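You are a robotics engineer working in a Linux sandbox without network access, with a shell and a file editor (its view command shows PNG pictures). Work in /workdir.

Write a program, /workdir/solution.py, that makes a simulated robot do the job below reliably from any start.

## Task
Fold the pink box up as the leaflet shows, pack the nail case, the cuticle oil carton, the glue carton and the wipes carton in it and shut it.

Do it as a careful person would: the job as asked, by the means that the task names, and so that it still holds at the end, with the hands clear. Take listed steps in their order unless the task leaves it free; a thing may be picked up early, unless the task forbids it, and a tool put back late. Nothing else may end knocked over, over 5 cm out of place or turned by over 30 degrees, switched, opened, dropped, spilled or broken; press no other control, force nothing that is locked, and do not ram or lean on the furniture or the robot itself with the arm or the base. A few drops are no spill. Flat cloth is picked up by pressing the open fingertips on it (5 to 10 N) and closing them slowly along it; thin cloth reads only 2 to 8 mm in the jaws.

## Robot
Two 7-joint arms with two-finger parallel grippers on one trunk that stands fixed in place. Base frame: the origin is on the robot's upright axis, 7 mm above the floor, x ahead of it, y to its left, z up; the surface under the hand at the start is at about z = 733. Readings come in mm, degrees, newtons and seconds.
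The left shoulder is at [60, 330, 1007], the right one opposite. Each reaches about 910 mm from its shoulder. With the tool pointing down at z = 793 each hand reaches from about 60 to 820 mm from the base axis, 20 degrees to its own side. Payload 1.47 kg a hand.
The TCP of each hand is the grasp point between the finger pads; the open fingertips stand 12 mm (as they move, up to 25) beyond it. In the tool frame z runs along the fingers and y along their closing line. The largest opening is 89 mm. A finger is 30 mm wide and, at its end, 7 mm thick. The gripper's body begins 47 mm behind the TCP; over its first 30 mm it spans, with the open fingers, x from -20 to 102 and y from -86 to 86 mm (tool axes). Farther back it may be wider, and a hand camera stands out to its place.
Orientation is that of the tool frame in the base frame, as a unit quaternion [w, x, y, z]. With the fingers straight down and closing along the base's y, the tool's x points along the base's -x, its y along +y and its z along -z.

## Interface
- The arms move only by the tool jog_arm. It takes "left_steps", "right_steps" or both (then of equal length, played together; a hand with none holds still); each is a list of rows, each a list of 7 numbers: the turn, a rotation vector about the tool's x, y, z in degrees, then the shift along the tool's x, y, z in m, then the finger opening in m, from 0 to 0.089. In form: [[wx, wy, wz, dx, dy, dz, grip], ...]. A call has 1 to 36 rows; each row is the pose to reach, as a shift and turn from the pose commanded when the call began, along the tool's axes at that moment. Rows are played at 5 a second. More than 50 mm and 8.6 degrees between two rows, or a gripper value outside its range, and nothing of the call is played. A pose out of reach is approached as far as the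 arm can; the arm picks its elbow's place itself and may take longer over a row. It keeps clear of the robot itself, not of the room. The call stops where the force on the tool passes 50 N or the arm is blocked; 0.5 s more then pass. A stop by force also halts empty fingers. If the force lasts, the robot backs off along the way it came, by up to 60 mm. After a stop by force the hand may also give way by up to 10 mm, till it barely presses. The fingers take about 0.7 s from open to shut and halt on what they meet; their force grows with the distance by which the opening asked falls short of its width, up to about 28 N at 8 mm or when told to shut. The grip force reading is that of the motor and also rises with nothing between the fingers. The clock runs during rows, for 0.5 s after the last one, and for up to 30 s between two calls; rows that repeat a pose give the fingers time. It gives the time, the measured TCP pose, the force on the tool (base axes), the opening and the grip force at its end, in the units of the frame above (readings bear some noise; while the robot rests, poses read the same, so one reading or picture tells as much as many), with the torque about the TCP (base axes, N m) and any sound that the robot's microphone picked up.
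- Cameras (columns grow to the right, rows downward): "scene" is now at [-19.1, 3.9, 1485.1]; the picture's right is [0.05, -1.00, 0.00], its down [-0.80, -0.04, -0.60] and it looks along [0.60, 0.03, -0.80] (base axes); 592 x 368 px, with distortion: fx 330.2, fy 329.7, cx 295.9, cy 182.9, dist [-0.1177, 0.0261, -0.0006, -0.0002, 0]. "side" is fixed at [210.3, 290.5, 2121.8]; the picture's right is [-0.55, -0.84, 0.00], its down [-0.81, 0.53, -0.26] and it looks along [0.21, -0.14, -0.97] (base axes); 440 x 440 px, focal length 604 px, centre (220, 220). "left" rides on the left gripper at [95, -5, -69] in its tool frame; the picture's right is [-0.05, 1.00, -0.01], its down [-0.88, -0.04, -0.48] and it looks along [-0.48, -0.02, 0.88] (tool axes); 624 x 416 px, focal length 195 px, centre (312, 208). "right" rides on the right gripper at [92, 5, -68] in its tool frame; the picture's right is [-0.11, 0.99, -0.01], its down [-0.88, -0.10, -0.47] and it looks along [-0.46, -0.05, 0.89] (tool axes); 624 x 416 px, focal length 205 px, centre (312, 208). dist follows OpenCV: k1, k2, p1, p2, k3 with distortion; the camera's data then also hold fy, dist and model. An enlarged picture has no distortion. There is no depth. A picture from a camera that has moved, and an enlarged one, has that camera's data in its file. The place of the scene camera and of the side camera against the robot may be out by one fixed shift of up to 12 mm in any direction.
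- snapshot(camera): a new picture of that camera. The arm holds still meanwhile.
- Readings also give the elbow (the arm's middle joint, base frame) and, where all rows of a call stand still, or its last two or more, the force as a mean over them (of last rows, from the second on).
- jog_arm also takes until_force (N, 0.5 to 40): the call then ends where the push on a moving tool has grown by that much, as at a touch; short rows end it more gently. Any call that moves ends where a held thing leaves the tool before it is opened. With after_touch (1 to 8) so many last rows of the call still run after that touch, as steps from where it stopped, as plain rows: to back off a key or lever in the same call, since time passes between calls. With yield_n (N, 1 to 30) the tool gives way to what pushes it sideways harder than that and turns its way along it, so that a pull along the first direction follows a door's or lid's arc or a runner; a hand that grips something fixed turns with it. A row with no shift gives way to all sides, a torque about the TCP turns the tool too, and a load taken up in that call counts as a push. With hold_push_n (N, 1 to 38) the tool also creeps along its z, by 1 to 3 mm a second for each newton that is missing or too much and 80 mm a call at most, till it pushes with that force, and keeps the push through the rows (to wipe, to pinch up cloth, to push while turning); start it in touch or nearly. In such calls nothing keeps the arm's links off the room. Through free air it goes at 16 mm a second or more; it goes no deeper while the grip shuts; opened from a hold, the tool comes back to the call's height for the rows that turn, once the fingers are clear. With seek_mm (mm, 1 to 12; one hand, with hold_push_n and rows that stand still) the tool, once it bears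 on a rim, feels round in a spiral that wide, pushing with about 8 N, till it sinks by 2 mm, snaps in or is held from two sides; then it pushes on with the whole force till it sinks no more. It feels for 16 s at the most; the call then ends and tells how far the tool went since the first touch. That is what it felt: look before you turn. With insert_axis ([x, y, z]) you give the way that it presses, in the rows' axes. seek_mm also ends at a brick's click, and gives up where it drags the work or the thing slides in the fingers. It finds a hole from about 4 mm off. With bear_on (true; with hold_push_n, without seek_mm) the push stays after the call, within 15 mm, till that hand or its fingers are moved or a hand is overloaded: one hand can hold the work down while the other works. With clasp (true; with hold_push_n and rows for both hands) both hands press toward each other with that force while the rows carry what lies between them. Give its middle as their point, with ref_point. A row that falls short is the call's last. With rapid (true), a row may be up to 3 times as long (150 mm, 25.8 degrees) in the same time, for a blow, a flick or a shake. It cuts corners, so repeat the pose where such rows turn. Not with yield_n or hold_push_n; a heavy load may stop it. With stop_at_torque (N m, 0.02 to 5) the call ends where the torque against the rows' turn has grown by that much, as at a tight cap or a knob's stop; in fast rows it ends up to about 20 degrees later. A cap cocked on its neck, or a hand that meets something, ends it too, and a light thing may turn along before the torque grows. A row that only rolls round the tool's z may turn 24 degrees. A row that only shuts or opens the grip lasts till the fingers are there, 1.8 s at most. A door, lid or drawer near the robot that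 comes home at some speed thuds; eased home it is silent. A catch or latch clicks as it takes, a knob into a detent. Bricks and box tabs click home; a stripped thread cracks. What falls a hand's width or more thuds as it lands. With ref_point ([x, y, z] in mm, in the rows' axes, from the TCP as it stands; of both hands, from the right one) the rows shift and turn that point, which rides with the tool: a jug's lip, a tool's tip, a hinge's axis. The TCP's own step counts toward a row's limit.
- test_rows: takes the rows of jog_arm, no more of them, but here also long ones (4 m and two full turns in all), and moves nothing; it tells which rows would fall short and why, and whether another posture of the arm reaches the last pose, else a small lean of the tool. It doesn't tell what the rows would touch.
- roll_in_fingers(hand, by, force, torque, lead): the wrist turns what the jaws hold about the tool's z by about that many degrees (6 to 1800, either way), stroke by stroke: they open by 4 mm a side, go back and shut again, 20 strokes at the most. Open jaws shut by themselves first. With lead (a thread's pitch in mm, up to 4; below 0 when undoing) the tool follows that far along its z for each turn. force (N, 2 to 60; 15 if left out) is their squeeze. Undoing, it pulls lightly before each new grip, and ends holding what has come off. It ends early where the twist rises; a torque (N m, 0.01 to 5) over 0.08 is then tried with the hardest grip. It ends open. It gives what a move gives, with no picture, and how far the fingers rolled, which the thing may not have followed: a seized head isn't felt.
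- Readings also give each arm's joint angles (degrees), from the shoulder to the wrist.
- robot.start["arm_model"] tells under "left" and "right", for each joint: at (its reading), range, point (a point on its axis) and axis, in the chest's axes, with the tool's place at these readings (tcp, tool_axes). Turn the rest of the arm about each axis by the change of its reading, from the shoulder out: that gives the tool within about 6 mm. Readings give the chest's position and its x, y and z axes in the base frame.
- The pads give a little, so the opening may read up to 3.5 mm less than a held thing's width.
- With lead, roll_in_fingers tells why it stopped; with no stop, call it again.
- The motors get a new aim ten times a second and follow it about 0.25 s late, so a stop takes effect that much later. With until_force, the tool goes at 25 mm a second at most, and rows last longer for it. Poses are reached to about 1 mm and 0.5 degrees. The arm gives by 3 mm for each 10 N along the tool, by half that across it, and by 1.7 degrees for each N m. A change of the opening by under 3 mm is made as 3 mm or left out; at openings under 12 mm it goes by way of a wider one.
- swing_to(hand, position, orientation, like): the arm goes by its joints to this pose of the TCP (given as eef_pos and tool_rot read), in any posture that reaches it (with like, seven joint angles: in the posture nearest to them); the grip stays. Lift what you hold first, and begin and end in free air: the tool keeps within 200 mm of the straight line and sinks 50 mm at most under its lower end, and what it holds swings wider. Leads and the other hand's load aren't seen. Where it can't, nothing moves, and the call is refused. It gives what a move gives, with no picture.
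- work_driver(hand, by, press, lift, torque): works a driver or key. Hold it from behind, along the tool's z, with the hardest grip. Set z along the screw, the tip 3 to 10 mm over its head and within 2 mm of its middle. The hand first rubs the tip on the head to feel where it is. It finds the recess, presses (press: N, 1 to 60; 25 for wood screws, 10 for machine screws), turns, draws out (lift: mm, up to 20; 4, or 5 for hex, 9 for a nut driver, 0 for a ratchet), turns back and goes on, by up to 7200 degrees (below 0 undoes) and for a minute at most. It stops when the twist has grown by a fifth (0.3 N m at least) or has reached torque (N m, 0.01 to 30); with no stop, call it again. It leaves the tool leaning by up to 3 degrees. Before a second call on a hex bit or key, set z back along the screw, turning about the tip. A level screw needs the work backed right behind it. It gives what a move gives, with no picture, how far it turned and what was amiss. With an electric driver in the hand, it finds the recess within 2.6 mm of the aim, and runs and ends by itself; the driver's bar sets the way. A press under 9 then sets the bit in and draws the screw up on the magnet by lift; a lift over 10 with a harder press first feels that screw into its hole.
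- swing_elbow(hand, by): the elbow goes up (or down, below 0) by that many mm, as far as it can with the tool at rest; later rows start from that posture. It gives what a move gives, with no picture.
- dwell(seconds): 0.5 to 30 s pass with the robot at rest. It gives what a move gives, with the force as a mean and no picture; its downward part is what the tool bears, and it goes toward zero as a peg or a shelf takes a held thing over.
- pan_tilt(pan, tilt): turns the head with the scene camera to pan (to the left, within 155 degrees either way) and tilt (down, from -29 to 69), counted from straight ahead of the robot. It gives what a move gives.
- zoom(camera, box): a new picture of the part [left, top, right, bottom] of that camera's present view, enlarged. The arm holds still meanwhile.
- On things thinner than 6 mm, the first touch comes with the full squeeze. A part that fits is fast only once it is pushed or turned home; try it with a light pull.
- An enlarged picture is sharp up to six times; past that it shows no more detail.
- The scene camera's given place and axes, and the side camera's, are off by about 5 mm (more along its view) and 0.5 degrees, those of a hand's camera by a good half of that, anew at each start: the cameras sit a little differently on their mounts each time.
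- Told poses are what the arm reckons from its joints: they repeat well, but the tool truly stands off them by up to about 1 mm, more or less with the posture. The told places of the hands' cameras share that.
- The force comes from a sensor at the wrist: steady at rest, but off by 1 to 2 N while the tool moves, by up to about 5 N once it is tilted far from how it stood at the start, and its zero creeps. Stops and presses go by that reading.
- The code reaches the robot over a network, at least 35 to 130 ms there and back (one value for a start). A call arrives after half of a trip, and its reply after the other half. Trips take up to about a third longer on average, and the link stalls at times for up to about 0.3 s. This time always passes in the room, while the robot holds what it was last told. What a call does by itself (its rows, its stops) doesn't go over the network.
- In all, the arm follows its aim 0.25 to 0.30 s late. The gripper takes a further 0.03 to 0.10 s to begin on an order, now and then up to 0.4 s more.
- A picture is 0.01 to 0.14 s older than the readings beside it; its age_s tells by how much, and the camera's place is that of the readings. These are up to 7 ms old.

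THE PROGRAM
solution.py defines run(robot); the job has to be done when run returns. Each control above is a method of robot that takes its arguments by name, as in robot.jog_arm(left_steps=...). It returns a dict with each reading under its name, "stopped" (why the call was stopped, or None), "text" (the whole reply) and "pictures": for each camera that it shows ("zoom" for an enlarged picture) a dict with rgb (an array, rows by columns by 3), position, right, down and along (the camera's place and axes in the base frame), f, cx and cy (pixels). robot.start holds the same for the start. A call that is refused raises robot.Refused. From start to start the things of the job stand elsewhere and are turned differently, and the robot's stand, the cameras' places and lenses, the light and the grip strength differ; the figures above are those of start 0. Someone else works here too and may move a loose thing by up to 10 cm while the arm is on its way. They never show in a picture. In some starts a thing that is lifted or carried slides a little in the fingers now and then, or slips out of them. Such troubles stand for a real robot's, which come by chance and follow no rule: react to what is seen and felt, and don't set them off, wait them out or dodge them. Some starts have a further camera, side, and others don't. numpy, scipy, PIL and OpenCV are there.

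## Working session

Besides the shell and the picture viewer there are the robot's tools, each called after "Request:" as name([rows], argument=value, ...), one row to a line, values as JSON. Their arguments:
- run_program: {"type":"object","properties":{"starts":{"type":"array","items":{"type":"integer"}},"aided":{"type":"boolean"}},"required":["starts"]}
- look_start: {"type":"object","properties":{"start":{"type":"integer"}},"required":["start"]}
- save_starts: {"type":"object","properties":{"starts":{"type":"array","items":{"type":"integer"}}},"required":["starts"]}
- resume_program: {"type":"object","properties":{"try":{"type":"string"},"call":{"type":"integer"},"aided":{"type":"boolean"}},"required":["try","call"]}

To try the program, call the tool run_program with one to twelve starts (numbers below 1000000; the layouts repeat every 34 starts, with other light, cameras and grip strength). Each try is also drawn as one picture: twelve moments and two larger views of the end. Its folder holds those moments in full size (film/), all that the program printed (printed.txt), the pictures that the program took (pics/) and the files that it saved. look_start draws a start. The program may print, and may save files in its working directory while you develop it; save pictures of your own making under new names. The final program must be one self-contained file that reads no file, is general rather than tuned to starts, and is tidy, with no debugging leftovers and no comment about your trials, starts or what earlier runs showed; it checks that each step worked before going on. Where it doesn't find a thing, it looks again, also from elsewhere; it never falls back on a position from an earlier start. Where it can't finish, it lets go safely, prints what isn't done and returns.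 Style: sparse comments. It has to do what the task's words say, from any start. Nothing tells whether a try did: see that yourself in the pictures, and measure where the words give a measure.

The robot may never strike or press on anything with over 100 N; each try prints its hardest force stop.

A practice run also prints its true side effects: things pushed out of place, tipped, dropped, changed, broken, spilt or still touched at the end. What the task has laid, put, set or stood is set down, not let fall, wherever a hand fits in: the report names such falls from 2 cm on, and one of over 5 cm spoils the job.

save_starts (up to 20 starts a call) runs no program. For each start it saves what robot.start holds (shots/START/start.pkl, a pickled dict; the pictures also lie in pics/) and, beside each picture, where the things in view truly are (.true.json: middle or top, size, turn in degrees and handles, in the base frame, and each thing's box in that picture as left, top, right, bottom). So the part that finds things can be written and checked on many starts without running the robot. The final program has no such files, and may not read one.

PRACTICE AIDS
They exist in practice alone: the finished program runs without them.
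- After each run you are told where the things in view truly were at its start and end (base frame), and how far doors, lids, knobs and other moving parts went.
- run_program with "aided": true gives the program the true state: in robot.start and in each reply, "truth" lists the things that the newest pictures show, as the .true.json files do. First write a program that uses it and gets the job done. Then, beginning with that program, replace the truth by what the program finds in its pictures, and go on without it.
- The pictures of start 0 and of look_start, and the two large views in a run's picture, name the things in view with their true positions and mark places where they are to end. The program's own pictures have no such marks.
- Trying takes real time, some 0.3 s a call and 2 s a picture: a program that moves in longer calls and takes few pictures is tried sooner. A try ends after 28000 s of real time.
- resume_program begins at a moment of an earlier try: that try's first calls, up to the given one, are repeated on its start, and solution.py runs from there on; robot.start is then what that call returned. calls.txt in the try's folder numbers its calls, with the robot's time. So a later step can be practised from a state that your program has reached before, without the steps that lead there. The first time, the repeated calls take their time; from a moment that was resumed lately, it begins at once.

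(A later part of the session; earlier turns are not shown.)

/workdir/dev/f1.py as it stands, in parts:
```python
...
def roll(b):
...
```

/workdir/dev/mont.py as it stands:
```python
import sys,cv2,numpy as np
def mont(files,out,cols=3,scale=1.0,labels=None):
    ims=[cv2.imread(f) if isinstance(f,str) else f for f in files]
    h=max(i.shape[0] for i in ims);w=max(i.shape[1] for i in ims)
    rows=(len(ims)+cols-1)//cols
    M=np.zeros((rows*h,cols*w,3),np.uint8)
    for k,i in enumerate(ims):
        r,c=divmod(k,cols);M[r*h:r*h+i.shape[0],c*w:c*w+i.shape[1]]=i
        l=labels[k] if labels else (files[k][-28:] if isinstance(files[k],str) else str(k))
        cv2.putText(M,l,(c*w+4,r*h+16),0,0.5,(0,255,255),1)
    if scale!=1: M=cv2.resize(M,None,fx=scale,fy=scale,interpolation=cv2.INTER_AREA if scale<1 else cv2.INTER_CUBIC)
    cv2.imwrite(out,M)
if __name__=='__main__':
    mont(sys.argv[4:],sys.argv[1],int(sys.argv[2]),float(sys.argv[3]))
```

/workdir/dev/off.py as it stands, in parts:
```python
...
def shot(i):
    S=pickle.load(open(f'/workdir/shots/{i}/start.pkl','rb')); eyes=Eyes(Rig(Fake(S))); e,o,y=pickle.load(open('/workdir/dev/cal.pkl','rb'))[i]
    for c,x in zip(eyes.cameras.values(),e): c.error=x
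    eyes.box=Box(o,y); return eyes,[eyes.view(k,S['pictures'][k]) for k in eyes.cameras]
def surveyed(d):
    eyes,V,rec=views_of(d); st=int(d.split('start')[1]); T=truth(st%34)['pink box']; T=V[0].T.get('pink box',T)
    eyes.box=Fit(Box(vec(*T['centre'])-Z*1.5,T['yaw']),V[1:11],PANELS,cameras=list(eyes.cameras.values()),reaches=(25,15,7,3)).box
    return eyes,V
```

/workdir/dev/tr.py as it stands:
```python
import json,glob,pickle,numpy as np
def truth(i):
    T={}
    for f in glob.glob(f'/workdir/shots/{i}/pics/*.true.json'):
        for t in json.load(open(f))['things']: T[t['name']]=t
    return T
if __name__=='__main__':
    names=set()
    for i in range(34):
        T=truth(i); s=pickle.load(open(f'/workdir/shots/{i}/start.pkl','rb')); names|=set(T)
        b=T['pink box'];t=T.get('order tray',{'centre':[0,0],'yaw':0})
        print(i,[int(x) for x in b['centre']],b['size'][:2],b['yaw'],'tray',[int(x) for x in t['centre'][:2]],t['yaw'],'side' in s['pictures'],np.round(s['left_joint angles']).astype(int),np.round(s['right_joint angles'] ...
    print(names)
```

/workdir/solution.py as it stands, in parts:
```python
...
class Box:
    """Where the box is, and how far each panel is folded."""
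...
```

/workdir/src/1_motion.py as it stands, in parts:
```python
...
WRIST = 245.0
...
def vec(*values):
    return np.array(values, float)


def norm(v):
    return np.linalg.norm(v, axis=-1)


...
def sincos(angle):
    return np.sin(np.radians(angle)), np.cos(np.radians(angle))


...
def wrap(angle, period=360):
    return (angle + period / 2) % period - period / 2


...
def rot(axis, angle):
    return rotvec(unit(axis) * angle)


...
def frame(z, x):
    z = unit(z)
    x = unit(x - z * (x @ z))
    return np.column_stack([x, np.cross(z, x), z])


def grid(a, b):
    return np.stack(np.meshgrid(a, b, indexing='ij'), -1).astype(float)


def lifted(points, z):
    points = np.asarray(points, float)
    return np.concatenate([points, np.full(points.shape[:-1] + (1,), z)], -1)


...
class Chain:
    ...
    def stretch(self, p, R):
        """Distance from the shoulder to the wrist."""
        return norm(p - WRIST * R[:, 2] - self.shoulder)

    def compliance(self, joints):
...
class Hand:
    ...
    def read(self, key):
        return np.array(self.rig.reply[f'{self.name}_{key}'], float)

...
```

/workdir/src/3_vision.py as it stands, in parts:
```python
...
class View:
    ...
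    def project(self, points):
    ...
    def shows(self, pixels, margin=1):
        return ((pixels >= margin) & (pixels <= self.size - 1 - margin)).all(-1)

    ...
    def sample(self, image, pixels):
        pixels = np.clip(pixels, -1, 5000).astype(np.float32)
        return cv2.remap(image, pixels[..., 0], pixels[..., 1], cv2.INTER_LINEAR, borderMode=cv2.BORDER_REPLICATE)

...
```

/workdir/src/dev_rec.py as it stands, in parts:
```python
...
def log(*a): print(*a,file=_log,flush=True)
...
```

View /workdir/v/a.png

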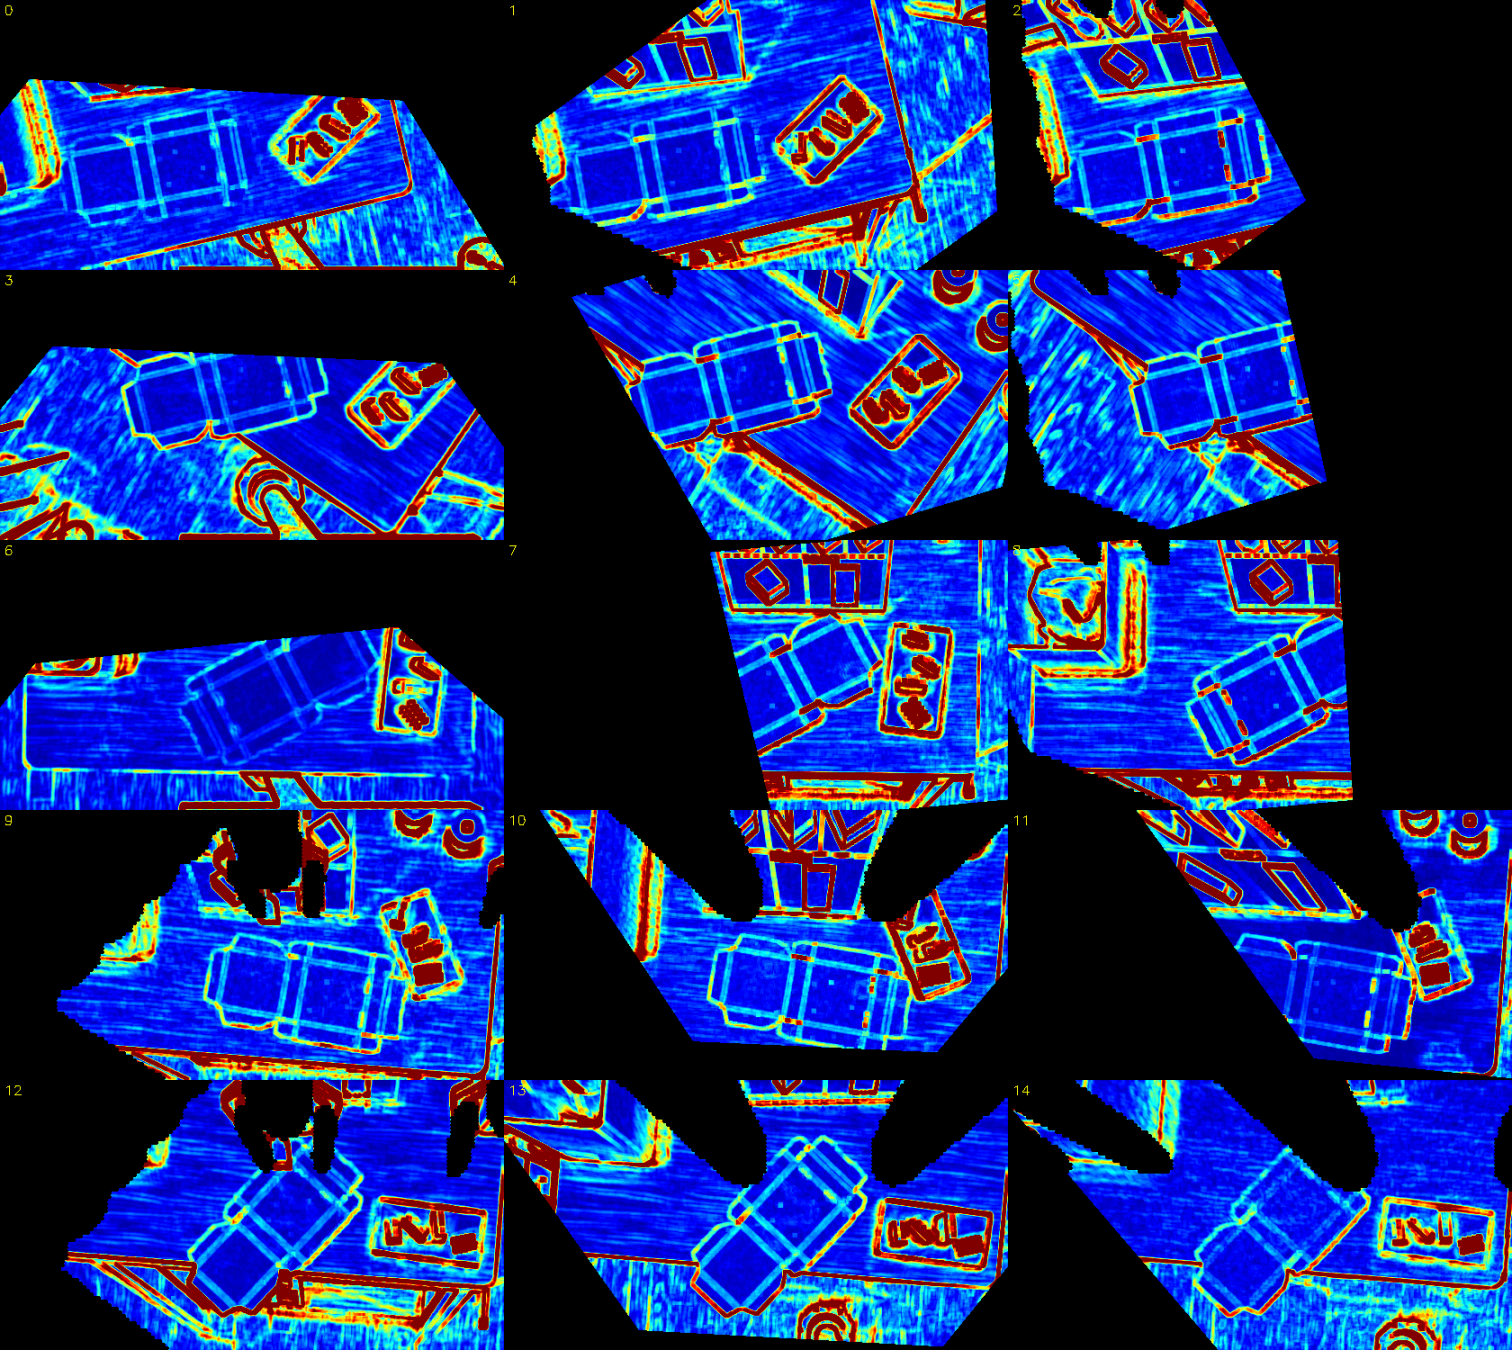

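```bash
cd /workdir && python3 - <<'E'
s=open('src/1_motion.py').read()
s=s.replace('''        """Distance from the shoulder to the wrist."""
        return norm(p - WRIST * R[:, 2] - self.shoulder)
''','''        """By how much the pose is beyond easy reach; below 0 within it."""
        arm = p - WRIST * R[:, 2] - self.shoulder
        return np.hypot(arm @ R[:, 2], norm(np.cross(arm, R[:, 2])) - 76) - 635

    def ease(self, p, R, *rest):
        """Lean the hand about its fingertips until the pose is within reach."""
        axis = np.cross(R[:, 2], p - WRIST * R[:, 2] - self.shoulder)
        for lean in range(41):
            leant = rot(axis, lean) @ R
            moved = p + 22 * (R - leant)[:, 2]
            if self.stretch(moved, leant) < 0:
                break
        return (moved, leant, *rest)
''')
open('src/1_motion.py','w').write(s)
E
cat > src/5_table.py <<'E'

# ---------------------------------------------------------------- room to work

class Table:
    """The table's front edge and the free room on it, as seen round the flat blank."""

    CELL, CORNER = 2.5, vec(100, -600)

    def __init__(self, views, box):
        cells = self.CORNER + self.CELL * grid(range(400), range(680))
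        points = lifted(cells, box.origin[2])
        rough, count = np.zeros((2, *cells.shape[:2]))
        for view in views:
            pixels = view.project(points)
            hidden = ndimage.binary_dilation(view.hidden(points[::8, ::8])).repeat(8, 0).repeat(8, 1)
            colour = view.sample(view.rgb / view.camera.white, pixels) + 0.02
            grey, smooth = cv2.GaussianBlur(colour.mean(2), (0, 0), 0.6), cv2.blur(colour, (5, 5))
            contrast = 1 - ndimage.minimum_filter(grey, 5) / ndimage.maximum_filter(grey, 5)
            tint = norm(np.log(smooth[..., ::2] / smooth[..., 1:2]))
            seen = view.shows(pixels, 3) & ~hidden
            rough += seen * np.minimum(np.maximum(contrast, 1.6 * tint), 0.25)
            count += seen
        blank = np.zeros(rough.shape, np.uint8)
        for corners in box.corners():
            cv2.fillConvexPoly(blank, np.int32((corners[:, :2] - self.CORNER) / self.CELL)[:, ::-1], 1)
        known = (count > 0) & (ndimage.distance_transform_edt(1 - blank) > 4.5)
        plain = rough < 0.145 * count
        near = known & (norm(points - box.origin) < 550)
        self.find_edge(cells[near][::5], plain[near][::5], box.origin[:2])
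        labels, _ = ndimage.label(known & ~plain & (self.inside(cells) > 15))
        things = ndimage.binary_erosion((labels > 0) & (np.bincount(labels.ravel())[labels] > 110))
        self.room = self.CELL * (ndimage.distance_transform_edt(~things) - ndimage.distance_transform_edt(things))

    def find_edge(self, cells, plain, origin):
        best = -np.inf
        for angle in np.arange(-55, 55, 0.5):
            normal = vec(*sincos(angle)[::-1])
            strips = np.clip(((cells - origin) @ normal + 450) // 5, 0, 105).astype(int)
            share = (np.bincount(strips, plain, 106) + 5) / (np.bincount(strips, None, 106) + 10)
            step = np.correlate(share, np.r_[[-1] * 6, -3, -3, 3, 3, [1] * 6])
            if step.max() > best:
                best, self.normal, self.edge = step.max(), normal, origin @ normal + 5 * step.argmax() - 413

    def inside(self, points):
        return points[..., :2] @ self.normal - self.edge

    def clearance(self, points):
        i, j = np.moveaxis((points[..., :2] - self.CORNER) / self.CELL + 0.5, -1, 0).astype(int)
        room = self.room[i.clip(0, len(self.room) - 1), j.clip(0, self.room.shape[1] - 1)]
        return np.minimum(room, norm(points[..., :2]) - 110)


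class Planner:
    """Chooses where the blank is best folded, and how to slide it there."""

    YAWS = np.arange(-180, 180, 5)
    MIDDLES = grid(range(330, 800, 10), range(-50, 650, 10))
    MIDDLE_V = 80

    def __init__(self, rig, table, box):
        self.rig, self.table, self.height = rig, table, box.origin[2]
        half = [(0, -196), (79, -196), (123, -148), (135, -128), (135, 124), (122, 290), (66, 352), (0, 352)]
        half = np.vstack([np.linspace(a, b, int(norm(vec(*a) - b) / 22) + 2) for a, b in zip(half, half[1:])])
        self.rim = np.vstack([half, half * (-1, 1)])
        self.toll, self.cost = map(np.array, zip(*(self.judge(self.MIDDLES, yaw) for yaw in self.YAWS)))
        effort = (norm(self.MIDDLES - box.at(0, self.MIDDLE_V, 0)[:2])
                  + 3 * abs(wrap(self.YAWS - box.yaw))[:, None, None])
        self.goal = np.unravel_index((self.cost + 0.02 * effort).argmin(), self.cost.shape)
        self.togo = np.full(self.cost.shape, np.inf, np.float32)
        self.togo[self.goal] = 0
        for _ in range(130):
            beside = np.pad(np.pad(self.togo, [(1, 1), (0, 0), (0, 0)], 'wrap'), [(0, 0), (1, 1), (1, 1)], 'edge')
            for axis, by in itertools.product(range(3), (-1, 1)):
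                self.togo = np.minimum(self.togo, np.roll(beside, by, axis)[1:-1, 1:-1, 1:-1] + self.toll)

    def judge(self, middles, yaw):
        """What it costs to pass through these places, and to work at them."""
        R, table, left, right = rot(Z, yaw), self.table, self.rig.left.chain, self.rig.right.chain

        def at(*points, z=0):
            return lifted(middles, self.height)[..., None, :] + lifted(vec(*points) - (0, self.MIDDLE_V), z) @ R.T

        def over(excess, scale):
            return (np.maximum(excess, 0).max(-1) / scale) ** 2

        toll = over(22 - table.clearance(at(*self.rim)), 3) + over(90 - table.inside(at((0, self.MIDDLE_V))), 5)
        down, leaning = frame(-Z, X), R @ frame(vec(0, -0.87, -1), X)
        cost = toll + over(18 - table.inside(at((-88, -93), (-88, 93), (-15, -190))), 2)
        hands = at((0, -215), (30, -215), (150, -160), (160, -120), (180, 35), (165, 140), (0, 400), (30, 400))
        cost += over(30 - table.clearance(hands), 5) + over(abs(vec(yaw - 5)) - 12, 8)
        cost += over(left.stretch(at((98, 35), (15, 314), z=20), down) + 25, 6)
        cost += over(left.stretch(at((108, -137), z=30), down) + 20, 12)
        cost += over(left.stretch(at((175, 160), z=180), down) + 15, 6)
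        cost += over(left.stretch(at((0, 295), z=150), leaning) + 20, 6)
        cost += over(right.stretch(at((0, -80), z=40), down) + 35, 12)
        cost += over(290 - norm((at((-175, 160), (-110, 0), (-110, -140)) - left.shoulder)[..., :2]), 30)
        for finger in ([(-146, 20), (-146, 50), (-130, 35)], [(0, 363), (30, 363), (15, 347)]):
            depth = table.inside(at(*finger))
            cost += np.minimum(over(25 - depth, 4), 4 + over(depth + 18, 4)).clip(0, 40)
        return np.float32(1 + toll), cost

    def pose(self, yaw, middle):
        return Box(vec(*middle, self.height) - rot(Z, yaw) @ Y * self.MIDDLE_V, yaw)

    def settled(self, box):
        return self.judge(box.at(0, self.MIDDLE_V, 0)[:2], box.yaw)[1] < 1.3 * self.cost[self.goal] + 4

    def path(self, box):
        middle = box.at(0, self.MIDDLE_V, 0)[:2]
        cell = (abs(wrap(self.YAWS - box.yaw)).argmin(),
                *np.unravel_index(norm(self.MIDDLES - middle).argmin(), self.togo.shape[1:]))
        track = [vec(box.yaw, *middle)]
        while cell != self.goal and len(track) < 130:
            around = [tuple(np.add(cell, step) % self.togo.shape) for step in itertools.product((-1, 0, 1), repeat=3)]
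            cell = min((c for c in around if abs(np.subtract(c, cell)[1:]).max() < 2), key=self.togo.__getitem__)
            track.append(vec(track[-1][0] + wrap(self.YAWS[cell[0]] - track[-1][0]), *self.MIDDLES[cell[1:]]))
        return [self.pose(yaw, middle) for yaw, *middle in track]

E
cat >> dev/off.py <<'E'
def showplan(eyes,V,tb,pl,k=4.):
    xs,ys=np.arange(950,150,-k),np.arange(950,-450,-k); P=lifted(grid(xs,ys),eyes.box.origin[2]); v=V[0]
    im=np.uint8(v.sample(v.rgb,v.project(P)))[...,::-1].copy(); im[tb.clearance(P)<=0]=(0,0,255); im[abs(tb.inside(P))<k*.6]=(0,255,0)
    px=lambda p:np.int32(np.stack([(950-p[...,1])/k,(950-p[...,0])/k],-1)); path=pl.path(eyes.box); ok=pl.settled(eyes.box)
    if not ok:
        for b in path[::3]:
            for q in px(lifted(pl.rim[::2],0)@b.R.T+b.origin): cv2.circle(im,tuple(q.tolist()),0,(255,255,0))
        cv2.polylines(im,[px(c) for c in path[-1].corners()],True,(255,0,0))
    g=path[-1]; b=eyes.box
    return im,'%s c%.0f>%.0f toll%.0f %d,%d,%d'%('ok' if ok else '',pl.judge(b.at(0,80,0)[:2],b.yaw)[1],pl.cost[pl.goal],max([0]+[pl.judge(p.at(0,80,0)[:2],p.yaw)[0] for p in path[2:]]),*g.origin[:2],g.yaw)
E
cat > /tmp/t5.py <<'E'
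exec(open('/workdir/dev/off.py').read())
ims=[];L=[]
for i in range(34):
    eyes,V=shot(i)
    if i in(9,24,27,7): eyes,V=surveyed(f'runs/058_start{i}'); V=[V[k] for k in(1,3,4,5,6)]
    t=time.time(); tb=Table(V,eyes.box); t1=time.time(); pl=Planner(eyes.rig,tb,eyes.box); im,l=showplan(eyes,V,tb,pl,4.4); ims.append(im); L.append(f'{i} {l}')
print(t1-t,time.time()-t1); mont(ims,'v/a.png',6,labels=L)
E
python3 /tmp/t5.py
```

```text
0.2590608596801758 1.6366028785705566
```

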